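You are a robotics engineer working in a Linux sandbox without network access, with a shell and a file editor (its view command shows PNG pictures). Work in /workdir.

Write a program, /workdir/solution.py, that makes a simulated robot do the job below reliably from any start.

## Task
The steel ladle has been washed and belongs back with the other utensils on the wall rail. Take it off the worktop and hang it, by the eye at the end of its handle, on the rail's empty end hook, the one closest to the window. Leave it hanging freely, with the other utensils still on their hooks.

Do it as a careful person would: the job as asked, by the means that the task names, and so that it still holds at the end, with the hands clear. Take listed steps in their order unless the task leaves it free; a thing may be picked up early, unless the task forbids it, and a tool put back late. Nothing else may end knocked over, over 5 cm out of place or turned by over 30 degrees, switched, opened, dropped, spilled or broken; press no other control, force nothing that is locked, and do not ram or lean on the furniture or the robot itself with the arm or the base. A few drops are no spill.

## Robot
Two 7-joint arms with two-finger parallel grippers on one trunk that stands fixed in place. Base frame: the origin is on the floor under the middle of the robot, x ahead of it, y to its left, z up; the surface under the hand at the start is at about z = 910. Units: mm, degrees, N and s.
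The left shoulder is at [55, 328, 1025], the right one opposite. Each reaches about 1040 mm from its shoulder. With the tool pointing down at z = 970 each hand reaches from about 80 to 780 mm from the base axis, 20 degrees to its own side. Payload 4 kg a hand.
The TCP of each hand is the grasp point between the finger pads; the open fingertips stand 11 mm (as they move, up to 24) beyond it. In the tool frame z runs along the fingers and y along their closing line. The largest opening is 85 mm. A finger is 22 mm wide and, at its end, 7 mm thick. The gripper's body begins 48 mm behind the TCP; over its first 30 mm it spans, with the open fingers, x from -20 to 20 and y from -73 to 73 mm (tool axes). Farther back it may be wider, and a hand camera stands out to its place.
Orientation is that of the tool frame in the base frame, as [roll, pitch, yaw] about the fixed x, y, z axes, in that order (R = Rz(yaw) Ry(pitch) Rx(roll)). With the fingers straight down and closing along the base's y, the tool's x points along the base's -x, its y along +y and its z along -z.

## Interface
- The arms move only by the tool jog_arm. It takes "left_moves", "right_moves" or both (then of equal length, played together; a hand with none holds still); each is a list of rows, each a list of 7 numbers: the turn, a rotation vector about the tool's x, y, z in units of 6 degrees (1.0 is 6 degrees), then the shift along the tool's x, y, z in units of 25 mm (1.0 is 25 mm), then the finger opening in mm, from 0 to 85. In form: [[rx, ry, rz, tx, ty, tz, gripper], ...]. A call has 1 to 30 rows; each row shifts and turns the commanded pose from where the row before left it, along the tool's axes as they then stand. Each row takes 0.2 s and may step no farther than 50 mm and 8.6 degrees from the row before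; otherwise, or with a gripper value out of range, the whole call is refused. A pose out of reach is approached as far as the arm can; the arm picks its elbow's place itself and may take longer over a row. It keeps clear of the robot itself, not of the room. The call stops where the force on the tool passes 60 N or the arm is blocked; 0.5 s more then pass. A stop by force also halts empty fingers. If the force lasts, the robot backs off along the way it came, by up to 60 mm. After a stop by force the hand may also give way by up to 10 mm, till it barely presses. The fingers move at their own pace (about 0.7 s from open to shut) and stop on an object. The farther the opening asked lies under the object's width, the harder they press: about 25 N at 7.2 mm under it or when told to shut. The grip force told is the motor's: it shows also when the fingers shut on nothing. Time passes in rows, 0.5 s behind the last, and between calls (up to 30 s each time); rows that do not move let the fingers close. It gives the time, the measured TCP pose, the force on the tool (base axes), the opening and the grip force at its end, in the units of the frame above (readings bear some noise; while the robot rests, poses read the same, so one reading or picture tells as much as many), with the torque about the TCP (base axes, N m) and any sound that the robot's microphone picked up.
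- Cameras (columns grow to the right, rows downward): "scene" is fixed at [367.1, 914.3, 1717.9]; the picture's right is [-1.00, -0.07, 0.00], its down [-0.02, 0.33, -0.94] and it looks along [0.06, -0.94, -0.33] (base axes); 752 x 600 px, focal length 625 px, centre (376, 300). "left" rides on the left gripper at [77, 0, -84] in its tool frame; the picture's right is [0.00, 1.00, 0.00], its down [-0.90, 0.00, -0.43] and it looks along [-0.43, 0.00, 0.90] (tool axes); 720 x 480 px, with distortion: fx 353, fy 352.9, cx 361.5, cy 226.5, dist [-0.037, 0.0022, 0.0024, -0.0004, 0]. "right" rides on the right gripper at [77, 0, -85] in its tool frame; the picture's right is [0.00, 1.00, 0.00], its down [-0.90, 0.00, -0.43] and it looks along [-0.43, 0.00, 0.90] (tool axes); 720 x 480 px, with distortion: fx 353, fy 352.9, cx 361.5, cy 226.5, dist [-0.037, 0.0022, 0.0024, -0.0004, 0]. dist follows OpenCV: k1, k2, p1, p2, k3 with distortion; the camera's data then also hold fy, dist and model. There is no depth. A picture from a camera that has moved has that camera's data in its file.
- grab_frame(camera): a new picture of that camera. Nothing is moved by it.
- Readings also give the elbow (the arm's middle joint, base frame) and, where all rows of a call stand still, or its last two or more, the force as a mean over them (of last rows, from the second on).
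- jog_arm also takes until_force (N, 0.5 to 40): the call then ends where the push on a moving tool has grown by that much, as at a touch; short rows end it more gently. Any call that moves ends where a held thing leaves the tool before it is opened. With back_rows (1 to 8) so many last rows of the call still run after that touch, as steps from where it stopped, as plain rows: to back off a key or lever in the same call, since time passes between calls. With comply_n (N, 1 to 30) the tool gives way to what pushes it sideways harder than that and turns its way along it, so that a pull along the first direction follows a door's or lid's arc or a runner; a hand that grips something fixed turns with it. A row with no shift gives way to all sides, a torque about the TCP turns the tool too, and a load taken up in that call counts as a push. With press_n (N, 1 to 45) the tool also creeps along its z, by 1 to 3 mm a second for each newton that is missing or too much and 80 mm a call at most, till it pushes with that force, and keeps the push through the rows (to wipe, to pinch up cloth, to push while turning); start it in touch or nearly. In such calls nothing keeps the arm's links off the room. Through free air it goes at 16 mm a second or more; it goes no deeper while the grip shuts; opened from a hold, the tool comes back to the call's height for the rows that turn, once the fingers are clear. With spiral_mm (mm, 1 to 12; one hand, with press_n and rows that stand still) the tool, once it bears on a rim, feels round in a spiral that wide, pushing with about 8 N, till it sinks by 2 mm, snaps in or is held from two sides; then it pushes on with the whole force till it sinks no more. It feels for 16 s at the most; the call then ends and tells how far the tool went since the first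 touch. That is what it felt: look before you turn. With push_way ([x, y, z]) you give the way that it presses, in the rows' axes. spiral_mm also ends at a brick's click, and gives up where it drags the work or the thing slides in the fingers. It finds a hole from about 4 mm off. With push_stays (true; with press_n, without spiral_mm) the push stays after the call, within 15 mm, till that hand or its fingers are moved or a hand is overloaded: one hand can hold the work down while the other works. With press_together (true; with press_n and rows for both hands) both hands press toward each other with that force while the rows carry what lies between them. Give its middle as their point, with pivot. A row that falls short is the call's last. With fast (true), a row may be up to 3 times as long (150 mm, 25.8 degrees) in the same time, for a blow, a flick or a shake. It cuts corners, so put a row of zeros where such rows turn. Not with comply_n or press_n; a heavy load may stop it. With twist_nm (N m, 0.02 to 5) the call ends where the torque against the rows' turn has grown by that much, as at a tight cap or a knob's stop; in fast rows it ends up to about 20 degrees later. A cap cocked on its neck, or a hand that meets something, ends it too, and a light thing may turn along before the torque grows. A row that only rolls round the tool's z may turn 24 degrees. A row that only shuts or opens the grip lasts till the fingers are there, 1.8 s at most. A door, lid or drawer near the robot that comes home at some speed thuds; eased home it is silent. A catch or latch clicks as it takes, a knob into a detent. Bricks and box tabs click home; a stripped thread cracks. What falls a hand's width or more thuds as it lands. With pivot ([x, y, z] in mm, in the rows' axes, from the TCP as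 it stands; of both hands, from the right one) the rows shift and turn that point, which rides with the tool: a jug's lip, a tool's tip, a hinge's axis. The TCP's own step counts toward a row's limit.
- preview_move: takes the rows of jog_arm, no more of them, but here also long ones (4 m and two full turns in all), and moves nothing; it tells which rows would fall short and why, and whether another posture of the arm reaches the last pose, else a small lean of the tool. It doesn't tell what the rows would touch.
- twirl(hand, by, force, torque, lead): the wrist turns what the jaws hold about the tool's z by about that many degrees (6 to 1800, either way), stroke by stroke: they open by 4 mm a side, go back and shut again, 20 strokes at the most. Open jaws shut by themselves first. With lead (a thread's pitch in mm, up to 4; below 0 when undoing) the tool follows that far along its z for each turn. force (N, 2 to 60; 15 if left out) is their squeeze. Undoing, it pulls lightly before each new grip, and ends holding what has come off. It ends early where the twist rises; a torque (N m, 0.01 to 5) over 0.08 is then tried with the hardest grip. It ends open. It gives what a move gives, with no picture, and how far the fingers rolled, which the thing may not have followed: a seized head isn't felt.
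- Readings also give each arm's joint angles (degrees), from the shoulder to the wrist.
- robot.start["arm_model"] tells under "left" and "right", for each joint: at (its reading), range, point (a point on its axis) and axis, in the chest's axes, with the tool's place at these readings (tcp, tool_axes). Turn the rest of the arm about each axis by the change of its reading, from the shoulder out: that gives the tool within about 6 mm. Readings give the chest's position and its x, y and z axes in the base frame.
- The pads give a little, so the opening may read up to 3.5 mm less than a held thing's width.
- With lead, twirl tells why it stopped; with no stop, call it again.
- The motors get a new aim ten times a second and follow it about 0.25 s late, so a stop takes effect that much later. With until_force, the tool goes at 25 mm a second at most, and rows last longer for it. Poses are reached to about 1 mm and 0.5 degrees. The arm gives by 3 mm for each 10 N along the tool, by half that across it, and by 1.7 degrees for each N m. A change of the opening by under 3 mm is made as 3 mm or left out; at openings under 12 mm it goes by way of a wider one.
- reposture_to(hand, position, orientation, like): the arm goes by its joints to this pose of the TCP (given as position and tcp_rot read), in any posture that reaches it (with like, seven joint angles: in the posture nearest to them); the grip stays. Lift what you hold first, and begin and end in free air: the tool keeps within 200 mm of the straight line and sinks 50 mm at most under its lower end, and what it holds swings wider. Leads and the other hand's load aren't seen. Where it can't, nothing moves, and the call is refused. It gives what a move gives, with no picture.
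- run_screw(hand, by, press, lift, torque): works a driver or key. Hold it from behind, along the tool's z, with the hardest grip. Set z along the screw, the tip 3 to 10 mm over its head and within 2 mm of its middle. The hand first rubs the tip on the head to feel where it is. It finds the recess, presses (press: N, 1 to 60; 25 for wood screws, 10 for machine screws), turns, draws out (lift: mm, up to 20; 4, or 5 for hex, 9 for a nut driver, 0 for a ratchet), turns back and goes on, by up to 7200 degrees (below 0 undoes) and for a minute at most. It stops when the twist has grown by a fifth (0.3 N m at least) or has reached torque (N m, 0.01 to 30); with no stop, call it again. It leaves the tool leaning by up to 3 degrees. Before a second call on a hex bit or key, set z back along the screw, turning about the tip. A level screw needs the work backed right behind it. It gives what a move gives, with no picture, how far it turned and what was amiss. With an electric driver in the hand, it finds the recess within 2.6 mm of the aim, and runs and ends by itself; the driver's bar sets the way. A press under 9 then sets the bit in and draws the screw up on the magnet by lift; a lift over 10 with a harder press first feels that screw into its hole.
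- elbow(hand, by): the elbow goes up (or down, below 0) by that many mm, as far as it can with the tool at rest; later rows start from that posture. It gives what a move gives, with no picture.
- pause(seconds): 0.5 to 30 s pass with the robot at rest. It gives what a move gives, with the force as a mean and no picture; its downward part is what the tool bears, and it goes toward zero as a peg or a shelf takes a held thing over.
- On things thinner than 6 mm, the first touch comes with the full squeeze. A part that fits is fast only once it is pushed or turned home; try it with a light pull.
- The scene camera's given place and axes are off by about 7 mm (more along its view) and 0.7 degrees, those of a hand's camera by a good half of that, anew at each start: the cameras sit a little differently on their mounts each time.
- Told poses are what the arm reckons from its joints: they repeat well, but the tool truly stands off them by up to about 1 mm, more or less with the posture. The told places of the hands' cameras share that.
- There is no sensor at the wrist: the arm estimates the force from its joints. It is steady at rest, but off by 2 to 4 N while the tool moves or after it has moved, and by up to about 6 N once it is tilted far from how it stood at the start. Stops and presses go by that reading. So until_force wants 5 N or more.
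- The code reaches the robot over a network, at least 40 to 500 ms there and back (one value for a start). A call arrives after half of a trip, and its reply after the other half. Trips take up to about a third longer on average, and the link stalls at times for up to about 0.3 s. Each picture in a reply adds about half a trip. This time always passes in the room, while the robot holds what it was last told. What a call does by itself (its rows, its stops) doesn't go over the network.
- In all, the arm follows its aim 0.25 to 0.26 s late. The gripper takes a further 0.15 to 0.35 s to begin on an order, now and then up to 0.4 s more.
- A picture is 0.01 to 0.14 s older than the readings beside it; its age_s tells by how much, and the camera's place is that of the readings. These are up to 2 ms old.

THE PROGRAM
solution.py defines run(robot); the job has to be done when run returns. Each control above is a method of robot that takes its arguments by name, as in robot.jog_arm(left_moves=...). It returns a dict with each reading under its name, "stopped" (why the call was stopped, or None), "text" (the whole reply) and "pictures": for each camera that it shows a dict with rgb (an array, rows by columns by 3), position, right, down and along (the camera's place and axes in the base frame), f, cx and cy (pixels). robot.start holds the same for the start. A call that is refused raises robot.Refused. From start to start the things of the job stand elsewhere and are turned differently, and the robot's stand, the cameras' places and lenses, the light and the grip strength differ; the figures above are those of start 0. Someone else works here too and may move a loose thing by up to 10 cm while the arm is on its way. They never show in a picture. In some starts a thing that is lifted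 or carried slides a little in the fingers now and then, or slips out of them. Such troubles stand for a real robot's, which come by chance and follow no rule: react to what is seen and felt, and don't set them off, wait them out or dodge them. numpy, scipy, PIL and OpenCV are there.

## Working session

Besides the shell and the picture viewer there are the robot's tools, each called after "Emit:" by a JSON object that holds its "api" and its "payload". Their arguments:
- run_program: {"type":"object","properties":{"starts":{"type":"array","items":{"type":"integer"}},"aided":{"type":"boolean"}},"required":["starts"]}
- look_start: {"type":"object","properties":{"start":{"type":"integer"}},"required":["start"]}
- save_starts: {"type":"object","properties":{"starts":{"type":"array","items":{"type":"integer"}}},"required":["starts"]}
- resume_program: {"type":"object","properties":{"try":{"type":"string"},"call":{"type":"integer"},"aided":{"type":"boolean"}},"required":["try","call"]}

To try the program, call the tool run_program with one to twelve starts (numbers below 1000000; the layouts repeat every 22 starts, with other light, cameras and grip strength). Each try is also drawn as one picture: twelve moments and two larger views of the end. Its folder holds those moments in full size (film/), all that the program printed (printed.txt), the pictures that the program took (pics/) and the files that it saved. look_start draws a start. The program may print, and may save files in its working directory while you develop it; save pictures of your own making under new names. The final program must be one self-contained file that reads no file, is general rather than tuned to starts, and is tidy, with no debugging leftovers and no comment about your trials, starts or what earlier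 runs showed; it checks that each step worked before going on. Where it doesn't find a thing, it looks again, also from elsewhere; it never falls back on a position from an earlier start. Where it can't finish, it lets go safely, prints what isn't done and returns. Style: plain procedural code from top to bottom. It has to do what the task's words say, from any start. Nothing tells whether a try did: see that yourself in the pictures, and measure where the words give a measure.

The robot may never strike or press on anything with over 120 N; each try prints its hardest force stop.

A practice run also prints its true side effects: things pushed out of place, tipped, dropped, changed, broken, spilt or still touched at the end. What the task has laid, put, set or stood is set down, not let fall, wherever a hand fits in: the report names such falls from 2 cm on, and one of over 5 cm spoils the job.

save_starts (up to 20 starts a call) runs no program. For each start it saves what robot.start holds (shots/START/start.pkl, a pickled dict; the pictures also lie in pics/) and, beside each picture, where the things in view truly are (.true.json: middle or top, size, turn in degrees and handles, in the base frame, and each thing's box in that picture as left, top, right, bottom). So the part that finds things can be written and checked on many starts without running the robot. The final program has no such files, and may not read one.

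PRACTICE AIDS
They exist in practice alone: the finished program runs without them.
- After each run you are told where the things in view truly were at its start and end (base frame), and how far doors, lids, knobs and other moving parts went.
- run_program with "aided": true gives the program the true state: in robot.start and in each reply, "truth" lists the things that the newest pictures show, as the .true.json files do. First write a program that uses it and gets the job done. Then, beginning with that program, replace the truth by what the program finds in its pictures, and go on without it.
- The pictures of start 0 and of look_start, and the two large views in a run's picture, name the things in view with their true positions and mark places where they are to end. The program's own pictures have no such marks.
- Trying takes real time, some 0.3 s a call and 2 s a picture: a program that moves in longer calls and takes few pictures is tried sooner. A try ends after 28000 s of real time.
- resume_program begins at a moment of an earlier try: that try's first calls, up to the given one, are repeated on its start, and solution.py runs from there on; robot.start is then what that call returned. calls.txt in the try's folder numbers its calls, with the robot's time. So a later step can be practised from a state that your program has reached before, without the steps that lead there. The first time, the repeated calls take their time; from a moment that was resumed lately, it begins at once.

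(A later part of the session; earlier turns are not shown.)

```bash
cd /workdir && cat > dev/tr.sh <<'E'
#!/bin/bash
# compact trace from the first survey on
awk '/refine_hook/{f=1} f' runs/$1/trace.txt | sed -e "s/{'centre': //;s/'yaw': //;s/'tilt': //;s/}//" -e 's/stopped in row \([0-9]*\) ([a-z]* hand): the force on the tool changed.*/TOUCH \1/' -e 's/\.0\b//g;s/, / /g;s/^ *//' | cut -c1-170
E
chmod +x dev/tr.sh; dev/tr.sh 014_start28
```

```text
refine_hook [[791.85 -428.56 1554.59] 0.6] 0.7s
#16 32 rep r [620.3 -396.6 1492] [-15 -3 3 105 34 -40 -34] w 85.2 F [-1.1 0.9 -1.1]
#17 34.8 rep r [559.8 -450.2 1479.6] [-28 -12 3 104 69 -33 -70] w 85.2 F [-1.2 1.1 -2.1]
#18 38.5 rep l [359.3 219.9 1148.2] [-51 -14 -54 94 -14 83 -104] w 85.2 F [0.4 1 -0.2]
#19 41.9 rep l [344.8 104.9 1167.2] [-1 -5 -34 90 -5 78 -59] w 85.2 F [2.9 -0.4 -1]
#20 45.8 rep l [329.4 -11.1 1185.1] [42 4 -10 80 1 78 -1] w 85.2 F [2.1 -0.3 -0.3]
#21 pic 6 left [286 12 949] -19 3
search_ladle [[281.75 13.07 340.6 -1.34 -1.33] 0.46] 1.8s
find_ladle [281.75 13.07 340.6 -1.34 -1.33] 43.4s
#22 52.7 rep l [305.7 0.9 1110.3] [43 7 -11 88 1 76 71] w 85.2 F [0.9 -0.3 -1.8]
#23 57.3 rep l [281.7 13.3 1034.8] [50 12 -6 95 1 73 144] w 85.2 F [2.1 0.4 -0.5]
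#24 pic 7 left [286 12 949] -19 3
search_ladle [[286.98 12.65 -20.6 -0.01 1.65] 0.49] 2.5s
#25 61 rep l [307.7 4.3 1024.6] [48 16 -6 92 2 72 146] w 85.2 F [0.2 1.3 -0.5]
#26 63.2 jog l [307.2 4.5 1024.5] [48 16 -6 92 2 72 146] w 27.6 F [0.1 1.4 -0.2]
#27 67.3 jog l [307.5 5.5 948.1] [48 20 -6 102 3 59 145] w 27.6 F [-0.4 0.8 0.1]
#28 71.3 jog l [307.5 4.7 934] [48 21 -7 103 3 56 145] w 27.6 F [0.9 0.1 -0.5] TOUCH 16
#29 72.3 jog l [307.3 4.8 936.5] [48 21 -7 103 3 57 145] w 27.6 F [1.8 -0.5 -1.3]
#30 74.3 jog l [307.3 4.8 936.6] [48 21 -7 103 3 57 145] w 12 F [1.9 -0.4 -1.3]
pinch True 57.8s
#31 76.1 jog l [307 5.2 1008.5] [46 16 -8 95 2 69 146] w 0 F [2.8 -0.2 -1.3] stopped in row 6 (left hand): the held thing left the tool; the commanded pose is now the mea
pick_up False 107.9s
#32 79.8 rep l [355.6 42.5 1028.6] [19 22 -5 92 -29 80 92] w 0 F [0.6 -0.6 1.7]
#33 83.4 rep l [403.9 79.2 1049.3] [-3 18 -1 116 -64 73 44] w 0 F [2.4 0.7 1]
#34 85.2 jog l [403.7 79 1049.3] [-3 18 -1 116 -64 73 44] w 14 F [2.4 0.7 0.9]
#35 87.2 jog l [406.4 118.3 1071.9] [-8 17 2 113 -60 80 42] w 14 F [1.9 0.6 1.3]
#36 89.1 jog l [405.8 117.7 1141.4] [-8 11 2 106 -58 86 31] w 85.2 F [2.1 -0.4 0.7]
lay_down None 49.6s
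#37 91.7 rep l [325.1 91.1 1164] [17 4 0 88 -29 92 16] w 85.2 F [2.5 -0.1 0.9]
#38 94.2 rep l [244.5 64.8 1186] [55 -11 0 94 0 80 -1] w 85.2 F [1.1 0 -1.1]
#39 pic 8 left [267 12 949] -22 3
search_ladle [[269.84 12.96 -21.43 3.03 2.34] 0.52] 1.3s
find_ladle [269.84 12.96 -21.43 3.03 2.34] 22.2s
#40 100.6 rep l [257.1 38.7 1110.6] [60 -2 4 97 0 76 72] w 85.2 F [2 -0.5 -0.9]
#41 105.3 rep l [269.4 12.5 1034.6] [55 11 -2 96 0 72 145] w 85.2 F [0 1.5 -0.2]
#42 pic 9 left [267 12 949] -22 3
search_ladle [[266.97 12.71 -22.21 1.38 0.7] 0.5] 1.3s
#43 108.2 rep l [287.2 4.4 1027] [51 14 -5 94 1 72 146] w 85.2 F [1.2 -0.5 -0.1]
#44 110.5 jog l [287.2 4.5 1026.8] [51 14 -5 95 1 72 146] w 28.4 F [1.1 -0.5 0.1]
#45 114.6 jog l [287.2 4.5 949.2] [50 18 -6 104 2 58 145] w 28.4 F [0.5 0.6 -0.6]
#46 118.8 jog l [286.5 4.9 934.1] [50 19 -7 106 3 55 145] w 28.4 F [1.6 0.2 0.7] TOUCH 17
#47 119.9 jog l [287 4.7 936.4] [50 19 -7 105 3 56 145] w 28.4 F [2.7 0.9 -0.3]
#48 121.9 jog l [287.1 4.6 936.6] [50 19 -7 105 3 56 145] w 12.4 F [2.8 0.9 -0.3]
pinch True 57.6s
#49 123.8 jog l [286.7 3.6 1019.7] [49 14 -8 96 2 70 145] w 0 F [0.1 -0.4 0.5] stopped in row 7 (left hand): the held thing left the tool; the commanded pose is now the m
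pick_up False 109.7s
#50 128.4 rep l [326.4 22.2 1026.5] [35 18 -3 90 -15 77 75] w 0 F [2.2 0 0.6]
#51 133.2 rep l [365.9 40.4 1034] [20 21 -1 92 -31 79 2] w 0 F [2.3 1.2 1.2]
#52 138 rep l [405.5 58.5 1041.3] [7 21 0 100 -48 76 -72] w 0 F [2.2 0.9 0.1]
#53 142.6 rep l [445.5 77.9 1048.5] [-2 19 1 115 -69 69 -142] w 0 F [1.4 0.2 1.7]
#54 144.4 jog l [445.4 77.7 1048.5] [-2 19 1 115 -69 69 -142] w 14 F [1.3 0.3 1.7]
#55 146.4 jog l [442.8 116.7 1071.6] [-6 17 4 113 -64 75 -144] w 14 F [2.5 -1.3 1.4]
#56 148.3 jog l [443.1 116.8 1141.2] [-5 12 4 105 -61 81 -156] w 84.8 F [1.8 0 -0.5]
lay_down None 97.1s
#57 153.5 rep l [338.2 91.1 1163.2] [14 4 -2 88 -30 90 -75] w 84.8 F [2.4 1.2 0.6]
#58 158.2 rep l [233.8 65.6 1185.6] [56 -12 -1 94 0 80 -1] w 84.8 F [1.7 -0.2 -0.9]
#59 pic 10 left [254 59 940] -21 56
search_ladle [[240.1 35.97 -25.71 -51.01 -1.91] 0.4] 1.8s
#60 162.1 rep l [167.7 66.2 1185.3] [69 -16 -2 97 4 82 -13] w 84.8 F [3 -0.5 -0.7]
#61 pic 11 left [254 59 940] -21 56
search_ladle [[241.85 30.2 -26.53 -63.24 0.14] 0.47] 2.0s
find_ladle [241.85 30.2 -26.53 -63.24 0.14] 57.5s
#62 169.6 rep l [205.2 48.3 1110.6] [62 -6 -2 101 2 76 68] w 84.8 F [1.7 -0.5 0.2]
#63 174.6 rep l [241.7 30.2 1034.4] [57 7 -2 101 0 72 148] w 84.8 F [0.7 -0.2 -0.1]
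#64 pic 12 left [254 59 940] -21 56
search_ladle [[242.13 33.35 333.3 -58.37 0.4] 0.46] 1.7s
#65 181.8 rep l [252.8 41 1031.6] [51 7 2 102 -8 72 71] w 84.8 F [2 -0.1 -0.9]
#66 186.8 rep l [263.4 50.5 1029.1] [41 8 1 104 -16 72 -7] w 84.8 F [3.8 0.8 -0.1]
#67 191.6 rep l [274.4 61.5 1026.9] [35 7 4 108 -24 70 -84] w 84.8 F [2.1 0.5 -0.2]
#68 196.6 rep l [285.5 71 1024] [29 6 7 113 -32 68 -162] w 84.8 F [1.7 0.8 0.3]
#69 198.9 jog l [285.7 70.9 1023.9] [29 6 7 113 -32 68 -162] w 28 F [1.8 0.7 0.3]
#70 202.9 jog l [268.7 37.6 957.4] [29 12 -1 120 -37 53 -159] w 28 F [1.8 0.8 -0.8]
#71 207.3 jog l [265 29.6 940.1] [30 14 -2 122 -39 49 -158] w 28 F [2 0.7 2] TOUCH 18
#72 208.3 jog l [265.9 30.7 942.4] [30 13 -2 122 -39 50 -158] w 28 F [2.1 0.8 1.1]
#73 210.4 jog l [265.8 30.6 942.4] [30 13 -2 122 -39 50 -158] w 0 F [1.9 0.4 0.9]
#74 212.2 jog l [265.8 30.6 942.4] [30 13 -2 122 -39 50 -158] w 28 F [1.9 0.4 1]
#75 214.2 jog l [275 50.4 982.3] [28 9 1 118 -35 58 -160] w 28 F [2.8 -0.8 1.1]
#76 216.1 jog l [275.1 50.2 1051.5] [28 4 1 109 -31 70 -168] w 85.2 F [2.3 0 -1.1]
pinch False 151.3s
pick_up False 197.9s
#77 221.4 rep l [242 67.1 1118.6] [40 -6 0 101 -16 78 -82] w 85.2 F [1.8 0.8 -0.7]
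#78 226.6 rep l [207.9 84.1 1185.7] [56 -16 -2 97 0 81 0] w 85.2 F [1.5 1.4 0.5]
#79 pic 13 left [251 50 943] -23 42
search_ladle [[238.85 33.21 333.25 -38.27 -1.45] 0.47] 1.8s
find_ladle [238.85 33.21 333.25 -38.27 -1.45] 42.8s
#80 233.7 rep l [223.1 59.1 1110.5] [55 -6 -3 101 0 76 74] w 85.2 F [2 0 0.6]
#81 238.4 rep l [238.8 33.3 1035.1] [54 7 -5 102 1 72 147] w 85.2 F [2.9 0.4 -1.1]
#82 pic 14 left [251 50 943] -23 42
search_ladle [[242.84 30.63 -26.85 -38.42 0.62] 0.53] 1.9s
#83 242.1 rep l [262.8 20.5 1032.2] [53 10 -4 98 1 72 149] w 85.2 F [1 1.6 -1.3]
#84 244.1 jog l [262.5 20.6 1032.2] [53 10 -4 98 1 72 149] w 28 F [1 1.3 -1.1]
#85 248.1 jog l [262.4 20.6 955.1] [54 14 -3 108 1 58 149] w 28 F [0.4 0 -0.7]
#86 252.8 jog l [262.6 20.2 934] [54 16 -3 110 1 54 149] w 28 F [2.2 0.5 1] TOUCH 19
#87 253.8 jog l [262.4 20.8 936.5] [54 16 -3 110 1 54 149] w 28 F [2.4 -0.5 -0.1]
#88 255.8 jog l [262.9 20.9 940.5] [54 16 -3 109 2 55 149] w 8 F [0.3 1 8.9]
pinch True 61.8s
#89 258.3 jog l [262.8 21.5 1046.3] [52 9 -5 96 1 74 150] w 4 F [0.3 -0.2 -0.9]
pick_up False 120.5s
#90 262.3 rep l [333.4 48.7 1047.6] [22 18 -1 94 -30 83 97] w 4 F [3 0.7 -0.3]
#91 266.6 rep l [403.3 75.9 1048.2] [-4 18 -2 117 -65 72 45] w 4 F [0.1 -1 2]
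#92 271.6 jog l [403.1 74.8 948.3] [-4 31 -3 124 -72 64 64] w 4 F [2.1 0.2 0.3]
#93 275.7 jog l [403.8 75.9 933.3] [-5 33 -3 124 -73 63 67] w 3.2 F [2 1.2 2.5] TOUCH 16
#94 276.8 jog l [403.4 76.4 940.7] [-4 32 -3 124 -72 63 65] w 3.2 F [2.8 0.4 0.3]
#95 278.6 jog l [403.4 76.4 940.7] [-4 32 -3 124 -72 63 65] w 16.8 F [2.6 0.4 1.4]
#96 280.7 jog l [404.4 114.9 963.1] [-9 29 0 122 -66 69 62] w 16.8 F [2.1 0.2 1.5]
#97 282.6 jog l [404.5 115 1033.6] [-9 20 0 118 -62 75 49] w 85.2 F [2.3 1.4 0.2]
lay_down None 119.1s
#98 285.2 rep l [389.2 106.5 1110.3] [10 12 -1 89 -29 86 21] w 85.2 F [2.1 0.2 0.3]
#99 287.8 rep l [373 97.3 1185.3] [26 -2 -10 86 0 78 0] w 85.2 F [0.7 0.1 -0.7]
#100 pic 15 left [427 25 946] -174 56
search_ladle [[425.46 51.89 181.64 -52.14 0.07] 0.4] 1.1s
#101 291.4 rep l [347.5 53.3 1185.6] [30 -1 -15 84 2 78 -9] w 85.2 F [3 -0.2 0.9]
#102 pic 16 left [427 25 946] -174 56
search_ladle [[425.11 52.12 181.2 -53.82 0.71] 0.43] 1.1s
find_ladle [425.11 52.12 181.2 -53.82 0.71] 35.2s
#103 295.6 rep l [425.1 52 1035.3] [36 21 -1 82 0 77 -38] w 85.2 F [1.8 0.1 -1.3]
#104 pic 17 left [427 25 946] -174 56
search_ladle [[428.96 51.86 -179.34 -55.84 -0.87] 0.46] 1.8s
#105 300.5 rep l [408 0.6 1026.3] [55 41 3 56 15 105 -52] w 85.2 F [2 -0.3 -0.6]
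#106 302.8 jog l [408.1 0.1 1026.5] [55 41 3 56 15 105 -52] w 28 F [1.7 -0.3 -0.7]
#107 306.8 jog l [406.1 35.9 958.9] [53 40 3 72 15 90 -54] w 28 F [1.6 -0.8 -0.8]
#108 312.1 jog l [405.3 45.6 940.2] [53 39 3 76 16 86 -54] w 28 F [1.9 0.9 -0.4] TOUCH 23
#109 313.2 jog l [405.6 44.6 942] [53 40 3 75 15 87 -55] w 28 F [1.4 0.8 -0.1]
#110 315.1 jog l [405.6 44.2 942.7] [53 40 3 75 15 87 -55] w 12 F [1.5 0.3 1.9]
pinch True 70.3s
#111 317.4 jog l [406.1 49.1 950.4] [33 22 -5 98 -3 57 -36] w 4.8 F [0.7 -0.7 6.2] TOUCH 8
#112 320.3 jog l [406.1 48.2 952.3] [32 22 -5 98 -4 57 -36] w 24 F [2.5 -0.2 -0.7]
#113 322.4 jog l [406.9 54.1 992] [33 19 -4 93 -2 65 -36] w 24 F [1.4 1.5 -0.7]
#114 324.3 jog l [406.2 54.3 1061.6] [33 16 -4 84 -2 76 -36] w 85.2 F [0.8 0.8 -0.1]
pick_up False 130.1s
#115 327.2 rep l [374 90.6 1185.3] [29 -2 -8 85 0 78 0] w 85.2 F [1.2 0.5 -1.7]
#116 pic 18 left [423 36 950] 180 32
search_ladle [[425.02 52.61 176.05 -31.37 0.46] 0.51] 2.0s
find_ladle [425.02 52.61 176.05 -31.37 0.46] 15.6s
#117 332.4 rep l [424.8 52.3 1034.7] [36 21 -2 82 1 77 -34] w 85.2 F [0.6 0.6 0.3]
#118 pic 19 left [423 36 950] 180 32
search_ladle [[427.12 52.56 175.74 -31.88 0.3] 0.57] 1.9s
#119 336.6 rep l [403.4 24 1027.4] [49 30 0 72 11 89 -46] w 85.2 F [1.2 1.5 -1.7]
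#120 338.9 jog l [403.4 24.3 1027] [49 30 0 72 11 89 -46] w 28.4 F [1.1 1.7 -1.7]
#121 342.8 jog l [404.2 45.5 952.5] [47 31 0 84 12 76 -47] w 28.4 F [0.7 -1.1 0.2]
#122 347.2 jog l [404.9 49.4 938.2] [47 31 0 87 12 73 -47] w 28.4 F [1.2 0.3 -0.5] TOUCH 18
#123 348.2 jog l [404.8 48.1 940.3] [47 32 0 86 12 74 -47] w 28.4 F [1.3 0.5 -1.5]
#124 350.2 jog l [404.6 48 943.1] [47 31 0 86 12 74 -47] w 0 F [1.4 0.4 -1.8] stopped in row 1 (left hand): the held thing left the tool; the commanded pose is now the me
#125 352.4 jog l [404.6 48 943.1] [47 31 0 86 12 74 -47] w 28 F [1.1 0.8 -2.2]
#126 354.4 jog l [404.1 35.7 986.8] [48 30 0 80 12 82 -47] w 28 F [2.8 1.2 -0.8]
#127 356.3 jog l [403.7 36 1056.9] [48 28 0 70 11 93 -44] w 85.2 F [1.4 0.2 -2.4]
pinch False 92.9s
pick_up False 114.8s
#128 359.6 rep l [374.2 90.6 1185.7] [37 -2 0 85 0 79 -1] w 85.2 F [2.2 -0.1 -0.2]
#129 pic 20 left [427 16 946] -178 56
search_ladle [[428.99 42.8 176.91 -47.8 0.88] 0.4] 1.7s
#130 363.4 rep l [350.9 45.7 1185] [41 0 -6 84 3 79 -9] w 85.2 F [0.6 0 0.2]
#131 pic 21 left [427 16 946] -178 56
search_ladle [[427.03 42.86 177.4 -55.04 -0.44] 0.43] 1.9s
find_ladle [427.03 42.86 177.4 -55.04 -0.44] 32.6s
#132 368.1 rep l [427 42.4 1034.8] [38 22 0 80 0 77 -35] w 85.2 F [1.3 0.4 0]
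#133 pic 22 left [427 16 946] -178 56
search_ladle [[429.33 43.5 178.07 -52.59 0.72] 0.42] 1.9s
#134 372.9 rep l [405.1 -4.8 1023.7] [56 40 4 58 14 102 -50] w 85.2 F [1.8 -1.2 -1.7]
#135 375.2 jog l [405.4 -4.5 1024.2] [56 40 4 58 14 102 -50] w 28 F [1.8 -1.1 -1.8]
#136 379.2 jog l [406.9 29.8 955.5] [54 39 4 74 14 88 -52] w 28 F [0.3 0 -1]
#137 383.8 jog l [407.3 37.3 939.9] [54 39 4 77 15 84 -52] w 28 F [1.2 0.6 -0.4] TOUCH 19
#138 384.8 jog l [407.4 36.2 941.8] [54 39 4 76 15 86 -52] w 28 F [1.2 0.5 -1.7]
#139 387 jog l [407.4 36.4 942.2] [54 39 4 76 15 86 -52] w 12 F [0.9 1 -0.8]
pinch True 70.8s
#140 389.2 jog l [408.9 40.9 950.9] [36 23 -2 96 -1 59 -36] w 4.8 F [1.6 -0.8 7.9] TOUCH 7
#141 391.9 jog l [409 39.9 953.5] [36 23 -3 96 -2 59 -36] w 24 F [1.9 0.4 0.2]
#142 393.9 jog l [408.6 44.4 991.7] [36 21 -2 91 -1 67 -36] w 24 F [1.4 0.2 0.5]
#143 395.9 jog l [408.2 44.7 1061.8] [36 18 -2 81 -1 79 -37] w 85.2 F [1.5 0.4 -0.3]
pick_up False 127.7s
#144 398.8 rep l [376.3 82 1186.1] [32 -1 -6 84 0 78 -1] w 85.2 F [1.1 0.5 -0.2]
#145 pic 23 left [430 1 937] -175 93
search_ladle [[432.32 34.73 178.39 -86.63 2.44] 0.4] 1.0s
#146 401.9 rep l [354 38 1185.5] [36 1 -11 82 3 78 -9] w 85.2 F [1.3 0.8 -1]
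#147 pic 24 left [430 1 937] -175 93
search_ladle [[431.07 35.02 180.33 -101.71 1.17] 0.44] 1.1s
find_ladle [431.07 35.02 180.33 -101.71 1.17] 24.8s
#148 406.1 rep l [431.1 34.7 1034] [38 24 -1 79 0 78 -39] w 85.2 F [1.6 0.7 0.3]
#149 pic 25 left [430 1 937] -175 93
search_ladle [[430.63 34.8 178.99 -87.06 0.29] 0.43] 1.1s
#150 408.9 rep l [408.3 35.5 1048.8] [39 21 -2 81 1 79 -40] w 85.2 F [2.3 0.6 -1.3]
#151 410.9 jog l [408.5 35.4 1048.9] [39 21 -2 80 1 79 -40] w 28 F [2.2 0.6 -1.3]
#152 415 jog l [409.1 35.3 971.8] [39 24 -2 90 1 66 -40] w 28 F [1.4 0.4 -1]
#153 420.2 jog l [408.5 35.1 945.6] [39 26 -2 93 1 62 -40] w 28 F [1.4 0.2 0]
#154 422.2 jog l [408.6 35.2 945.5] [39 26 -2 93 1 62 -40] w 3.6 F [1.5 0.2 0]
pinch True 53.3s
#155 424.6 jog l [408.6 35.2 1056.3] [39 20 -2 79 1 80 -40] w 3.6 F [1 1.5 -1.5]
pick_up False 79.4s
#156 428 rep l [405.8 51 1049] [14 22 -2 90 -36 80 5] w 3.6 F [1 0.5 -0.5]
#157 431.4 rep l [402.5 65.8 1041.4] [-1 13 0 128 -77 62 53] w 3.6 F [1.2 0.8 0]
#158 436.2 jog l [401 66 942.2] [-1 29 -1 134 -90 59 79] w 3.6 F [0.7 0.4 1.4]
#159 439.1 jog l [401.4 65.5 934.1] [-1 30 -1 134 -91 58 81] w 3.6 F [0.6 0.7 2.4] TOUCH 10
#160 440.8 jog l [401.4 65.4 933.7] [-1 30 -1 135 -91 58 81] w 3.6 F [1.8 -0.1 1.3] TOUCH 4
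#161 441.9 jog l [401.7 65.5 940.6] [-1 29 -1 134 -90 59 79] w 3.6 F [2.1 -0.5 -0.3]
#162 443.7 jog l [401.7 65.5 940.5] [-1 29 -1 134 -90 59 79] w 18 F [1.9 -0.6 1.1]
#163 445.7 jog l [394.3 104.3 962.9] [-7 24 2 134 -80 63 74] w 18 F [1.4 -0.6 2]
#164 447.6 jog l [393.4 104.9 1032.6] [-6 13 2 129 -73 66 57] w 85.2 F [2.1 -1.1 0.8]
lay_down None 104.4s
Not done: the ladle doesn't hang on the end hook.
```

```bash
cd /workdir && dev/tr.sh 014_start33
```

```text
refine_hook [[891.3 -479.48 1554.58] 0.63] 0.3s
#16 30.1 rep r [559.7 -449.7 1480.2] [-27 -12 4 104 68 -33 -70] w 85.3 F [-2 0.9 0.4]
#17 33.6 rep l [358.8 219.8 1147.9] [-52 -14 -53 95 -14 83 -104] w 85.3 F [1.2 0 2]
#18 36.8 rep l [344.8 104.8 1166.8] [1 -5 -32 91 -4 78 -59] w 85.3 F [0.4 0.2 1.3]
#19 40.5 rep l [329.7 -10.8 1185.7] [42 4 -10 80 1 79 -1] w 85.3 F [1.4 0.5 2]
#20 pic 6 left [425 -56 954] -172 0
search_ladle [[427.35 -59.79 188 4.73 0.21] 0.53] 1.7s
find_ladle [427.35 -59.79 188 4.73 0.21] 40.6s
#21 45.8 rep l [427.5 -59.8 1034.7] [47 32 1 64 -1 84 -54] w 85.3 F [0 1.3 2.5]
#22 pic 7 left [413 -93 945] -161 52
search_ladle [[423.66 -118.77 203.93 55.04 0.63] 0.31] 1.7s
pick_up False 21.6s
#23 51.1 rep l [382.9 -13.7 1185.2] [44 9 -3 74 1 79 -1] w 85.3 F [1.5 -0.4 0]
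#24 pic 8 left [413 -93 945] -161 52
search_ladle [[424.87 -120.2 -155.68 61.55 0.52] 0.48] 2.0s
find_ladle [424.87 -120.2 -155.68 61.55 0.52] 20.9s
#25 57.6 rep l [424.9 -120.5 1035.6] [51 39 0 52 0 88 -75] w 85.3 F [-0.1 0.2 3.2]
#26 pic 9 left [413 -93 945] -161 52
search_ladle [[426.08 -118.08 203.89 55.88 0.05] 0.52] 1.8s
#27 60.6 rep l [405.5 -127.3 1037.4] [53 38 0 54 0 88 -77] w 85.3 F [1.1 0.9 1.4]
#28 62.6 jog l [405.6 -127.4 1037.5] [53 38 0 54 0 88 -77] w 28.6 F [1.1 0.8 1.4]
#29 66.5 jog l [405.7 -127.2 960.4] [53 40 0 65 0 75 -77] w 28.6 F [0.1 0.2 2.8]
#30 71.5 jog l [405.7 -126.8 934.6] [53 41 0 68 0 71 -77] w 28.6 F [1.1 -0.4 3.2]
#31 73.5 jog l [405.9 -126.9 939.4] [53 41 0 67 0 72 -76] w 7.1 F [0.6 1.6 7.1]
pinch True 51.7s
#32 75.7 jog l [406.2 -126.9 1044.2] [53 38 1 53 0 89 -77] w 3.7 F [0.8 1.9 -0.2]
pick_up False 88.2s
#33 78.6 rep l [427 -27.9 1044.5] [26 33 1 71 -33 87 -114] w 3.7 F [0.7 -0.1 -1.2]
#34 81.8 rep l [447.1 70.2 1044.4] [-2 23 0 110 -66 72 -144] w 3.7 F [-0.8 -1.2 -0.3]
#35 86.6 jog l [447.3 68.9 944.3] [-2 34 -1 116 -72 65 -127] w 3.7 F [-1.1 -0.3 1.1]
#36 89.7 jog l [447.1 69.3 933.1] [-2 36 -1 116 -72 64 -126] w 4.1 F [-0.2 -1.4 3.1] TOUCH 13
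#37 90.5 jog l [447 69.3 940.1] [-2 35 -1 116 -72 65 -126] w 4.1 F [-0.5 -1.3 -2.3]
#38 92.1 jog l [447 69.2 940] [-2 35 -1 116 -72 65 -126] w 18 F [-0.4 -1.2 -1.1]
#39 93.9 jog l [448.4 108.8 963] [-6 32 1 114 -66 70 -129] w 18 F [-0.2 -1.2 -0.2]
#40 95.7 jog l [448.6 108.4 1032.9] [-6 24 2 110 -63 75 -140] w 85.3 F [-0.6 -1.3 0.1]
lay_down None 91.8s
#41 100 rep l [410.9 102.5 1109] [12 15 2 86 -31 86 -72] w 85.3 F [1.2 0.4 -0.9]
#42 104.4 rep l [373.4 97.7 1185.4] [26 -2 -10 86 0 78 0] w 85.3 F [1.1 -1 1.1]
#43 pic 10 left [433 24 945] 7 52
search_ladle [[430.74 52.88 11.86 60.44 -1.72] 0.51] 1.2s
find_ladle [430.74 52.88 11.86 60.44 -1.72] 33.0s
#44 109.9 rep l [402.5 75.3 1110.1] [29 9 -8 85 0 76 65] w 85.3 F [0.1 0.3 3]
#45 114 rep l [431 52.9 1034.9] [34 22 -4 81 2 77 130] w 85.3 F [0.3 0.2 2.7]
#46 pic 11 left [433 24 945] 7 52
search_ladle [[425.17 50.78 11.99 55.18 0.46] 0.64] 1.2s
#47 118.2 rep l [456.7 5.7 1023.9] [48 49 3 42 13 113 125] w 85.3 F [2 2.1 2.5]
#48 120.2 jog l [456.7 5.7 1024.2] [48 49 3 42 13 112 125] w 27.9 F [1.9 2.2 2.5]
#49 124 jog l [449.7 40.6 956.4] [46 45 2 61 14 97 122] w 27.9 F [2.8 -0.8 3.4]
#50 128.8 jog l [447.9 48.9 940] [46 45 1 66 14 93 121] w 27.9 F [2.3 0.8 2.8] TOUCH 21
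#51 129.6 jog l [447.9 47.7 941.8] [46 45 1 65 14 93 121] w 27.9 F [2.4 0.9 1.1]
#52 131.4 jog l [448.1 47.8 941.5] [46 45 1 64 14 94 122] w 11.9 F [2.4 0.7 2.1]
pinch True 61.1s
#53 134.2 jog l [444.4 63.1 942.4] [3 21 -22 111 -26 36 165] w 4.1 F [0.2 -0.9 -0.5]
#54 136 jog l [445.2 62.1 942.7] [3 21 -22 111 -26 36 165] w 24.1 F [-0.4 -0.4 0.2]
#55 137.8 jog l [441 83.8 982.9] [0 16 -21 109 -25 44 165] w 24.1 F [0.4 -1.2 -0.3]
#56 139.5 jog l [440.6 83.1 1053] [-1 11 -21 101 -23 56 159] w 85.3 F [0.2 -1.3 0.1]
pick_up False 133.7s
#57 144.3 rep l [410.2 86.7 1118.9] [11 5 -16 92 -11 69 81] w 85.3 F [0.7 0.2 1.3]
#58 149.2 rep l [379.3 90.7 1185.1] [18 -1 -18 84 0 78 0] w 85.3 F [1.2 0.7 1.3]
#59 pic 12 left [432 38 950] 10 28
search_ladle [[430.24 54.45 13.07 31.82 0.46] 0.59] 1.8s
find_ladle [430.24 54.45 13.07 31.82 0.46] 36.9s
#60 155.2 rep l [405.2 72.7 1109.9] [26 10 -11 85 1 77 64] w 85.3 F [0.4 0.4 2.9]
#61 159.4 rep l [430.3 54.1 1035.3] [34 22 -3 81 1 77 129] w 85.3 F [1 0.4 1.4]
#62 pic 13 left [432 38 950] 10 28
search_ladle [[426.48 54.04 13.24 31.36 1.48] 0.76] 1.7s
#63 163.2 rep l [454.7 30.1 1024.4] [43 37 1 61 8 96 125] w 85.3 F [1.4 -0.2 1.9]
#64 165.2 jog l [454.4 30.1 1024.5] [43 36 1 61 8 96 125] w 28.6 F [1.6 -0.2 2.1]
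#65 169 jog l [450 50.5 950.5] [41 37 0 74 9 82 124] w 28.6 F [1.5 -0.1 2.5]
#66 172.7 jog l [449.2 53.9 938.2] [41 37 0 76 9 79 123] w 28.6 F [1 -0.4 2.7] TOUCH 15
#67 173.5 jog l [449 52.9 940] [41 37 0 76 9 80 123] w 28.6 F [0.3 0.1 1.3]
#68 175.3 jog l [449.1 51.9 945.1] [41 37 0 76 9 80 123] w 9.2 F [-0.1 -0.2 9.1]
pinch True 54.6s
#69 177.1 jog l [445.5 66.9 940.9] [21 22 -9 101 -8 48 143] w 0 F [0.3 0.2 1.4] stopped in row 6 (left hand): the held thing left the tool; the commanded pose is now the 
#70 178.9 jog l [445.7 66.7 941.3] [21 22 -9 101 -8 48 143] w 24.1 F [0 -0.1 1.3]
#71 180.8 jog l [443.5 76.3 985.2] [20 18 -9 98 -8 56 143] w 24.1 F [-0.3 0.2 -0.1]
#72 182.5 jog l [443.3 76.5 1054.4] [19 15 -10 89 -8 67 141] w 84.7 F [0.7 1 -0.7]
pick_up False 121.2s
#73 186.8 rep l [411.1 84.4 1120.4] [28 6 -4 88 -4 73 71] w 84.7 F [0.9 -0.8 1.3]
#74 191.2 rep l [379.2 91.7 1185.7] [32 -1 -5 85 0 78 -1] w 84.7 F [-0.1 -0.3 1.4]
#75 pic 14 left [429 60 950] 8 32
search_ladle [[431.98 42.76 3.99 -33.1 0.25] 0.56] 1.7s
find_ladle [431.98 42.76 3.99 -33.1 0.25] 34.1s
#76 197.4 rep l [405.4 67.3 1110.4] [33 10 -5 84 1 77 68] w 84.7 F [0.5 0.4 1.2]
#77 201.8 rep l [432.2 43 1035.3] [35 23 -4 80 1 78 137] w 84.7 F [0.1 -0.6 2.1]
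#78 pic 15 left [429 60 950] 8 32
search_ladle [[428.15 43.21 4.27 -31.2 1.77] 0.7] 1.7s
#79 205.6 rep l [447.3 74.4 1024.3] [17 17 -10 93 -12 63 154] w 84.7 F [-0.4 -0.4 0.7]
#80 207.7 jog l [447.4 74.4 1024.4] [17 17 -10 93 -12 63 154] w 28.6 F [-0.3 -0.6 0.8]
#81 211.4 jog l [449.1 53.1 950.2] [19 23 -11 99 -11 50 154] w 28.6 F [1 0.1 2.1]
#82 214.9 jog l [449.8 50.2 938.2] [19 24 -11 100 -11 48 154] w 28.6 F [0.8 0.3 3.4] TOUCH 14
#83 215.7 jog l [449.8 51.2 940.3] [19 24 -11 100 -11 48 154] w 28.6 F [1.1 0 1]
#84 217.8 jog l [450.1 50.6 942.6] [19 24 -11 99 -11 49 154] w 0 F [0.9 -0.4 2.1] stopped in row 3 (left hand): the held thing left the tool; the commanded pose is now th
#85 219.8 jog l [450.2 50.5 942.6] [19 24 -11 99 -11 49 154] w 27.9 F [1.1 -0.4 0.9]
#86 221.6 jog l [449.5 62.5 985.9] [17 20 -12 96 -11 56 153] w 27.9 F [0.8 0.1 -1.7]
#87 223.3 jog l [448.4 63.1 1056.7] [17 17 -12 87 -10 68 151] w 85.3 F [-0.3 -0.2 -0.5]
pinch False 77.9s
pick_up False 117.8s
#88 227.9 rep l [414.4 72.2 1120.9] [28 8 -5 86 -6 73 76] w 85.3 F [0.5 -0.9 0.7]
#89 232.6 rep l [381.1 81.5 1185.6] [33 0 -4 84 0 78 -1] w 85.3 F [0.2 -0.7 0.8]
#90 pic 16 left [424 80 946] 10 56
search_ladle [[431.15 48.99 5.85 -58.35 -0.86] 0.55] 1.8s
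find_ladle [431.15 48.99 5.85 -58.35 -0.86] 35.9s
#91 239 rep l [406.5 65.3 1110.4] [33 10 -4 84 0 77 68] w 85.3 F [0.4 -0.1 2.9]
#92 243.3 rep l [430.9 48.7 1035.3] [36 22 -2 81 1 77 136] w 85.3 F [0.3 1 0.8]
#93 pic 17 left [424 80 946] 10 56
search_ladle [[424.23 52.28 4.06 -59.17 -0.76] 0.68] 1.9s
#94 246.4 rep l [446.5 53.7 1040] [34 23 -2 78 1 78 140] w 85.3 F [-0.8 0.5 0.8]
#95 248.4 jog l [446.3 53.8 1040] [34 23 -2 78 1 78 140] w 28.6 F [-0.9 0.5 0.8]
#96 252.2 jog l [445.9 53.8 963.3] [33 27 -3 88 2 66 139] w 28.6 F [0.7 0 2.6]
#97 257.2 jog l [446.3 53.8 936.9] [33 28 -3 90 2 61 139] w 28.6 F [0.9 0.4 2]
#98 259 jog l [446.3 54.4 940.2] [34 28 -3 90 2 62 138] w 7.5 F [0.7 1.7 6.3]
pinch True 55.2s
#99 261.2 jog l [446.6 54.9 1046.1] [32 23 -5 77 2 80 139] w 3.7 F [1.1 -0.5 -2]
pick_up False 107.2s
#100 264.7 rep l [424.7 61.9 1044.8] [13 25 -2 84 -32 83 90] w 4.1 F [-0.1 -0.7 -1.9]
#101 268.6 rep l [402.8 68 1043.6] [-2 17 -1 120 -68 69 47] w 4.1 F [-0.8 -0.6 -1]
#102 273.2 jog l [402.8 69 945.5] [-3 31 -2 126 -77 62 67] w 4.1 F [-0.4 -0.7 1.2]
#103 276.6 jog l [402.3 69 933.6] [-3 32 -2 127 -78 61 71] w 4.1 F [-0.9 -0.4 2.4] TOUCH 14
#104 277.4 jog l [402.6 69.1 940.8] [-3 31 -2 127 -77 62 69] w 4.1 F [-0.3 -0.5 -2.1]
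#105 279.2 jog l [402.7 69 940.9] [-3 31 -2 127 -77 62 69] w 18 F [-0.3 -0.9 -0.8]
#106 281.1 jog l [401.8 108.5 963.8] [-8 28 0 125 -70 67 65] w 18 F [-1.1 -2.3 0.4]
#107 282.8 jog l [401.7 107.8 1033.6] [-8 18 1 120 -65 72 51] w 85.3 F [-0.8 -1 -1.4]
lay_down None 101.7s
#108 285.3 rep l [386.9 102.3 1109.9] [11 12 0 90 -31 85 22] w 85.3 F [0 0.4 0]
#109 287.6 rep l [373.7 96.9 1185.9] [27 -2 -9 86 0 78 0] w 85.3 F [-0.5 -1.1 0.6]
#110 pic 18 left [416 20 946] 173 56
search_ladle [[420.88 45.54 168.71 -52.83 -0.04] 0.49] 1.1s
find_ladle [420.88 45.54 168.71 -52.83 -0.04] 21.2s
#111 291.1 rep l [420.9 45.1 1034.3] [37 22 -2 82 1 77 -27] w 85.3 F [1.6 0.5 3.1]
#112 pic 19 left [416 20 946] 173 56
search_ladle [[423.9 45.53 168.12 -55.28 -0.61] 0.54] 1.1s
#113 294.4 rep l [391.7 0.1 1026.7] [58 37 2 65 18 98 -45] w 85.3 F [2.7 1.1 1.4]
#114 296.4 jog l [391.7 0.2 1026.6] [58 37 2 65 18 98 -45] w 27.5 F [2.7 1.1 1.3]
#115 300.3 jog l [399.2 35.2 957.4] [56 36 2 79 19 85 -47] w 27.5 F [2.7 -1.3 3.2]
#116 305.2 jog l [401 44.7 939.8] [55 36 2 82 19 81 -47] w 27.5 F [1.6 0.1 3] TOUCH 22
#117 306 jog l [400.9 43.4 942] [55 36 2 82 19 81 -47] w 27.5 F [1.6 -0.1 1.5]
#118 307.6 jog l [400.8 43.3 942.1] [55 36 2 81 19 82 -47] w 11.9 F [1.9 -0.5 1.7]
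pinch True 54.4s
#119 310.2 jog l [403.3 57 942.6] [8 22 -16 108 -28 49 8] w 4.1 F [0.4 -0.5 -0.5]
#120 312 jog l [403.6 57 942.7] [8 22 -16 108 -28 49 8] w 24.1 F [0.4 -0.5 0.7]
#121 313.9 jog l [408.1 78.1 982.8] [5 19 -15 104 -27 57 8] w 24.1 F [0.2 -1.3 -0.6]
#122 315.6 jog l [408.3 78.3 1052.9] [5 14 -14 96 -26 69 2] w 85.3 F [0.4 -0.1 0.3]
pick_up False 104.3s
#123 317.8 rep l [370.9 83.9 1186.1] [31 -1 -7 85 0 78 -1] w 85.3 F [0.5 -1 -0.1]
#124 pic 20 left [415 31 950] 169 32
search_ladle [[420.29 46.63 166.08 -30.48 -0.39] 0.55] 1.8s
find_ladle [420.29 46.63 166.08 -30.48 -0.39] 12.6s
#125 321.9 rep l [420.6 46.1 1034.8] [39 22 1 82 0 77 -24] w 85.3 F [-0.3 0.8 2.1]
#126 pic 21 left [415 31 950] 169 32
search_ladle [[421.51 46.13 165.6 -31.38 1.51] 0.68] 1.8s
#127 325.5 rep l [392.9 22.5 1024.6] [52 27 2 77 12 86 -38] w 85.3 F [2.1 1.3 1.4]
#128 327.5 jog l [392.8 22.7 1024.7] [52 27 2 77 12 86 -38] w 27.9 F [1.6 1.1 1.4]
#129 331.3 jog l [397.6 43.1 950.1] [50 29 2 88 12 72 -39] w 27.9 F [2.1 -0.7 2.3]
#130 334.9 jog l [398.4 46.4 937.9] [50 30 2 89 13 70 -39] w 27.9 F [1 -0.9 3.3] TOUCH 15
#131 335.8 jog l [398.6 46.1 940.2] [50 30 2 89 13 70 -39] w 27.9 F [0.7 -0.6 1.5]
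#132 337.4 jog l [398.4 44.6 945.1] [50 29 2 89 12 71 -39] w 8.8 F [-1.1 -0.6 9]
pinch True 56.7s
#133 339 jog l [401.6 56.5 940.4] [30 22 -5 100 -7 56 -16] w 0 F [1.7 -1.3 1.2] stopped in row 5 (left hand): the held thing left the tool; the commanded pose is now the 
#134 340.6 jog l [401.6 56.6 940.4] [30 22 -5 100 -7 56 -16] w 24.1 F [1.7 -1.3 1.4]
#135 342.4 jog l [403.6 62.6 985.6] [29 19 -4 96 -7 63 -16] w 24.1 F [1.5 -0.1 -0.5]
#136 344.1 jog l [403 63 1055] [29 16 -4 87 -6 75 -18] w 85.3 F [1 0.1 1]
pick_up False 101.5s
Not done: the ladle doesn't hang on the end hook.
```

```bash
cd /workdir && for s in 35 36; do echo "=== $s"; dev/tr.sh 014_start$s | grep -v ' rep ' | sed -e 's/\[[-0-9]* [-0-9]* [-0-9]* [-0-9]* [-0-9]* [-0-9]* [-0-9]*\] //' | cut -c1-120; done
```

```text
=== 35
refine_hook [[892.22 -430.14 1553.93] 0.54] 0.3s
#21 pic 6 left [422 -215 954] -174 0
search_ladle [[424.96 -212.2 -173.68 -1.63 -0.02] 0.44] 1.7s
find_ladle [424.96 -212.2 -173.68 -1.63 -0.02] 40.1s
#24 pic 7 left [408 -268 950] -162 28
search_ladle [[418.65 -280.68 200.6 29.03 -0.92] 0.26] 1.9s
pick_up False 28.7s
#26 pic 8 left [408 -268 950] -162 28
search_ladle [[420.53 -282.7 202.44 34.71 -2.17] 0.48] 1.8s
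find_ladle [420.53 -282.7 202.44 34.71 -2.17] 23.6s
#31 pic 9 right [408 -268 950] -162 28
search_ladle [[417.5 -284.43 -158.59 32.8 -0.03] 0.51] 1.7s
#33 76 jog r [385.6 -263.1 1027.4] w 28.3 F [0 0.4 -0.4]
#34 79.8 jog r [393.5 -284 953.3] w 28.3 F [-1.2 0 -0.2]
#35 83.9 jog r [395.5 -287.4 937.9] w 28.3 F [-0.7 0.1 0] TOUCH 18
#36 84.6 jog r [395.4 -287.4 940.2] w 28.3 F [-0.4 0.2 -1.6]
#37 86.2 jog r [395.4 -287.2 941.6] w 11.5 F [-1 0.1 1.1]
pinch True 57.3s
#38 87.7 jog r [397.9 -291.9 944.2] w 0 F [-1.7 0.8 1] stopped in row 3 (right hand): the held thing left the tool; the 
#39 89.2 jog r [397.9 -292 944.3] w 24 F [-1.5 0.6 0.4]
#40 91 jog r [397.4 -289.6 989.4] w 24 F [-1 -0.6 0]
#41 92.7 jog r [397 -289.9 1059] w 85.2 F [-0.7 0.2 -0.7]
pick_up False 137.4s
#47 pic 10 left [406 -252 945] -163 52
search_ladle [[420.33 -277.16 203.05 76.72 -0.93] 0.42] 1.8s
find_ladle [420.33 -277.16 203.05 76.72 -0.93] 24.5s
#53 pic 11 right [406 -252 945] -163 52
search_ladle [[418.5 -279.43 202.05 63.6 -1.18] 0.47] 1.9s
#55 132.1 jog r [376.8 -233.8 1025.5] w 28.3 F [1.5 -0.3 -2.4]
#56 135.8 jog r [391.8 -271.2 960.3] w 28.3 F [0.8 -1.2 -1.2]
#57 141.1 jog r [396.3 -283 940.4] w 28.3 F [1.7 -1.2 -0.1] TOUCH 22
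#58 141.8 jog r [395.9 -281.9 942.2] w 28.3 F [1.7 -1.2 -0.8]
#59 143.6 jog r [396.4 -281.7 943.3] w 12 F [2.4 -2 1.9]
pinch True 68.7s
#60 146.4 jog r [402 -294.9 944.4] w 3.6 F [-4.3 -0.4 5.3]
#61 148 jog r [401.8 -294 943.5] w 24 F [-3.7 0.2 2.4]
#62 149.7 jog r [410.3 -315.9 981.1] w 24 F [-3.3 1.2 1]
#63 151.4 jog r [409.8 -315.7 1051.3] w 85.2 F [-2.8 1.3 0.7]
pick_up False 165.6s
#68 pic 12 left [407 -260 950] -165 28
search_ladle [[415.96 -278.58 201.88 54.71 0.01] 0.42] 1.6s
find_ladle [415.96 -278.58 201.88 54.71 0.01] 15.4s
#73 pic 13 right [407 -260 950] -165 28
search_ladle [[415.34 -277.63 -161.48 34.26 0.25] 0.5] 1.9s
#75 187.2 jog r [384.5 -253.7 1026.3] w 27.6 F [0 0 -0.4]
#76 191 jog r [391.9 -275.1 953] w 27.6 F [1.3 -0.8 0.6]
#77 194.9 jog r [393.5 -279.5 938.1] w 27.6 F [0 -1.3 0.9] TOUCH 17
#78 195.7 jog r [392.9 -278.3 940.3] w 27.6 F [0.1 -0.8 -0.5]
#79 197.3 jog r [393.3 -279.2 941.3] w 11.5 F [0.1 -0.6 1.9]
pinch True 58.9s
#80 198.9 jog r [395.4 -284.6 944] w 0 F [-0.9 -0.7 0.5] stopped in row 4 (right hand): the held thing left the tool; th
#81 200.5 jog r [395.4 -284.5 944.3] w 24 F [-1 -0.3 0.5]
#82 202.2 jog r [395.1 -284.5 989] w 24 F [-1.2 -0.7 1.1]
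#83 203.9 jog r [395.2 -284.4 1059.1] w 85.2 F [-0.2 1.1 -0.6]
pick_up False 144.0s
#88 pic 14 left [424 -298 946] -155 56
search_ladle [[416.31 -274.65 -158.79 -46.56 1.17] 0.49] 1.5s
find_ladle [416.31 -274.65 -158.79 -46.56 1.17] 16.5s
#93 pic 15 right [424 -298 946] -155 56
search_ladle [[415.65 -270.99 -160.31 -60.48 -2.25] 0.46] 2.0s
#95 238 jog r [413.9 -330.4 1028.2] w 28.3 F [-2.7 -0.6 0]
#96 241.9 jog r [400.7 -293.6 961.7] w 28.3 F [-2.4 -0.2 0.5]
#97 246.9 jog r [397.2 -281.8 940.1] w 28.3 F [-2.6 -0.4 3.4]
#98 248.4 jog r [396.3 -281.3 939.2] w 12.5 F [-1.7 1.8 1.7]
pinch True 60.6s
#99 251.2 jog r [394.9 -274.6 939.4] w 4.1 F [0.4 -0.7 -2.3]
#100 252.8 jog r [394.5 -274.8 939.5] w 23.5 F [1 -0.4 -0.2]
#101 254.6 jog r [386.6 -253.5 978.1] w 24 F [1.7 -0.7 -1.1]
#102 256.2 jog r [386.9 -254.2 1048.2] w 84.7 F [0.7 -0.7 -1.5]
pick_up False 152.0s
#107 pic 16 left [416 -291 950] -158 32
search_ladle [[414.93 -273.92 -161.22 -31.9 1.39] 0.5] 1.1s
find_ladle [414.93 -273.92 -161.22 -31.9 1.39] 16.4s
#112 pic 17 right [416 -291 950] -158 32
search_ladle [[414.75 -273.07 199.47 -28.64 1.14] 0.55] 1.1s
#114 286.9 jog r [403.4 -306.1 1025.6] w 28.1 F [-1.6 0.5 0.2]
#115 290.8 jog r [396.9 -288 950.9] w 28.1 F [-1.6 0.3 -0.8]
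#116 294.2 jog r [396.2 -284.5 937.7] w 27.6 F [-2.6 0.6 1.4] TOUCH 14
#117 295 jog r [396.5 -285.7 939.9] w 28.1 F [-2.2 0.4 0.6]
#118 296.7 jog r [396.5 -284.8 941.5] w 11.5 F [-2.4 -0.1 3.5]
pinch True 54.5s
#119 299.1 jog r [392.6 -274.5 942.2] w 0 F [-0.8 -0.3 -0.4] stopped in row 5 (right hand): the held thing left the tool
#120 300.9 jog r [392.7 -274.5 942] w 24 F [-0.6 -0.2 -0.3]
#121 302.6 jog r [389.5 -264.2 985.8] w 24 F [-0.7 0.1 -1]
#122 304.3 jog r [388.8 -264.1 1055.6] w 85.2 F [-0.1 -0.8 -0.2]
pick_up False 139.8s
#127 pic 18 left [409 -268 950] -164 28
search_ladle [[419.67 -289.04 -161.58 38.12 0.54] 0.45] 1.9s
find_ladle [419.67 -289.04 -161.58 38.12 0.54] 17.1s
#132 pic 19 right [409 -268 950] -164 28
search_ladle [[416.78 -286.25 200.7 37.11 0.29] 0.51] 2.1s
#134 337.4 jog r [384.4 -261.1 1026.3] w 28.1 F [0.7 -0.7 -1]
#135 341.2 jog r [393.2 -284 953.6] w 28.1 F [0.6 -0.6 -1.6]
#136 344.8 jog r [394.6 -288.6 938.5] w 28.1 F [0 0.5 0.1] TOUCH 15
#137 345.6 jog r [394.5 -287.4 940.6] w 28.3 F [0.1 0.2 -1]
#138 347.1 jog r [394.8 -287 942.3] w 0 F [-0.2 0.4 3.2]
#139 349.3 jog r [394.9 -286.8 942.6] w 28.1 F [0.2 0 -1.1]
#140 351.1 jog r [389.6 -274.7 983.8] w 28.1 F [0.1 -0.9 -0.5]
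#141 352.8 jog r [389.5 -274.1 1053.4] w 85.2 F [-0.3 -0.5 -1]
pinch False 86.6s
pick_up False 146.9s
#147 pic 20 left [410 -270 950] -165 28
search_ladle [[419.99 -287.68 197.94 35.18 1.25] 0.44] 1.1s
find_ladle [419.99 -287.68 197.94 35.18 1.25] 25.9s
#153 pic 21 right [410 -270 950] -165 28
search_ladle [[420.05 -286.34 198.25 32.48 0.14] 0.54] 1.1s
#155 388.1 jog r [390 -263.7 1026.7] w 28.3 F [0.4 -0.5 -1.8]
#156 391.9 jog r [396.6 -284.3 953.4] w 28.3 F [-0.4 -1.1 -1.7]
#157 396.1 jog r [397.8 -288.7 938] w 28.3 F [-0.6 -0.8 -0.6] TOUCH 18
#158 396.9 jog r [397.5 -287.6 940.1] w 28.3 F [-0.5 -0.5 -1.5]
#159 398.7 jog r [397.7 -287.6 941.4] w 11.5 F [-0.8 -1 0.9]
pinch True 54.9s
#160 400.9 jog r [401.4 -298.6 941.9] w 0 F [-1.1 0.1 0.1] stopped in row 6 (right hand): the held thing left the tool; 
#161 402.7 jog r [401.5 -298.6 941.9] w 24 F [-1 0 0]
#162 404.4 jog r [405.6 -309.9 985.1] w 24 F [-2.4 0 -1.1]
#163 406.1 jog r [405.7 -310.1 1055.2] w 84.7 F [-1.3 -0.9 -0.6]
pick_up False 146.3s
Not done: the ladle doesn't hang on the end hook.
=== 36
refine_hook [[842.38 -430.39 1553.18] 0.59] 0.3s
#21 pic 6 left [338 -206 954] 161 0
search_ladle [[336.62 -209.16 161.5 1.24 0.91] 0.46] 2.2s
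find_ladle [336.62 -209.16 161.5 1.24 0.91] 42.8s
#23 pic 7 left [360 -298 952] 179 15
search_ladle [[362.15 -304.92 -177.5 37.03 -0.06] 0.25] 1.8s
pick_up False 21.6s
#25 pic 8 left [361 -350 946] -180 56
search_ladle [[363.07 -319.4 174.62 -69.94 -0.19] 0.39] 1.8s
#27 pic 9 left [361 -350 946] -180 56
search_ladle [[335.85 -320.97 175.95 107.85 1.04] 0.45] 1.8s
find_ladle [335.85 -320.97 175.95 107.85 1.04] 39.9s
#33 pic 10 right [361 -350 946] -180 56
search_ladle [[363.13 -322.14 175.07 -57 -0.17] 0.46] 1.3s
pick_up False 62.7s
#39 pic 11 left [361 -350 946] -180 56
search_ladle [[339.31 -319.17 175.97 117.64 1.23] 0.42] 1.3s
#41 pic 12 left [361 -350 946] -180 56
search_ladle [[332.9 -320.84 176.33 101.45 1.08] 0.45] 2.2s
find_ladle [332.9 -320.84 176.33 101.45 1.08] 38.2s
#47 pic 13 right [361 -350 946] -180 56
search_ladle [[363.52 -321.17 175.61 -55.39 -0.28] 0.45] 1.7s
pick_up False 65.6s
#53 pic 14 left [361 -350 946] -180 56
search_ladle [[338.51 -319.34 176.01 116.64 0.87] 0.42] 2.1s
find_ladle [338.51 -319.34 176.01 116.64 0.87] 26.0s
#59 pic 15 right [361 -350 946] -180 56
search_ladle [[363.91 -321.58 175.7 -54.09 -0.09] 0.46] 1.8s
pick_up False 63.8s
#65 pic 16 left [361 -350 946] -180 56
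search_ladle [[335.35 -321.62 176.06 103.45 2.07] 0.43] 1.8s
find_ladle [335.35 -321.62 176.06 103.45 2.07] 24.9s
#71 pic 17 right [361 -350 946] -180 56
search_ladle [[365.7 -321.54 176.07 -52.51 -0.93] 0.46] 1.8s
pick_up False 64.2s
#77 pic 18 left [361 -350 946] -180 56
search_ladle [[223.1 -206.34 -87.77 -82.89 -1.61] 0.43] 1.8s
find_ladle [223.1 -206.34 -87.77 -82.89 -1.61] 25.3s
#80 pic 19 left [361 -350 946] -180 56
search_ladle [[219.35 -212.36 267.39 -78.07 0.66] 0.27] 1.8s
#82 213.7 jog l [218.6 -234.3 1044.6] w 28.1 F [4.6 0.1 -0.7]
#83 217.5 jog l [218.3 -234.1 967.6] w 28.1 F [2.3 0 -0.7]
#84 222.6 jog l [218.2 -234.2 941.6] w 28.1 F [4.5 -0.2 -0.2]
#85 224.2 jog l [218.2 -234.2 941.6] w 0 F [4.5 -0.2 -0.2]
#86 225.9 jog l [218.2 -234.2 941.6] w 28.1 F [4.5 -0.2 -0.2]
#87 227.9 jog l [218.3 -234.2 987.4] w 28.1 F [3.7 -0.5 -1]
#88 229.7 jog l [217.9 -234.1 1056.8] w 85.1 F [2.4 -0.6 1.8]
pinch False 75.3s
pick_up False 121.1s
#91 pic 20 left [361 -350 946] -180 56
search_ladle [[293.46 -314.75 176.51 90.53 -1.58] 0.36] 1.8s
#93 pic 21 left [361 -350 946] -180 56
search_ladle [[326.59 -319.76 176.71 77.92 0.78] 0.42] 1.1s
#95 pic 22 left [361 -350 946] -180 56
search_ladle [[359.59 -320.87 176.08 -58.56 -0.76] 0.38] 1.1s
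#97 pic 23 left [361 -350 946] -180 56
search_ladle [[344.49 -318.43 176.01 131.18 1.44] 0.41] 1.1s
find_ladle [344.49 -318.43 176.01 131.18 1.44] 80.0s
#103 pic 24 right [361 -350 946] -180 56
search_ladle [[364.52 -322.15 174.95 -56.7 -1.17] 0.48] 1.1s
pick_up False 63.3s
#109 pic 25 left [361 -350 946] -180 56
search_ladle [[341.16 -318.05 175.87 123.03 1.66] 0.43] 1.1s
find_ladle [341.16 -318.05 175.87 123.03 1.66] 22.1s
#115 pic 26 right [361 -350 946] -180 56
search_ladle [[363.29 -321.18 175.78 -53.66 0.25] 0.43] 1.8s
pick_up False 64.7s
Not done: the ladle doesn't hang on the end hook.
```

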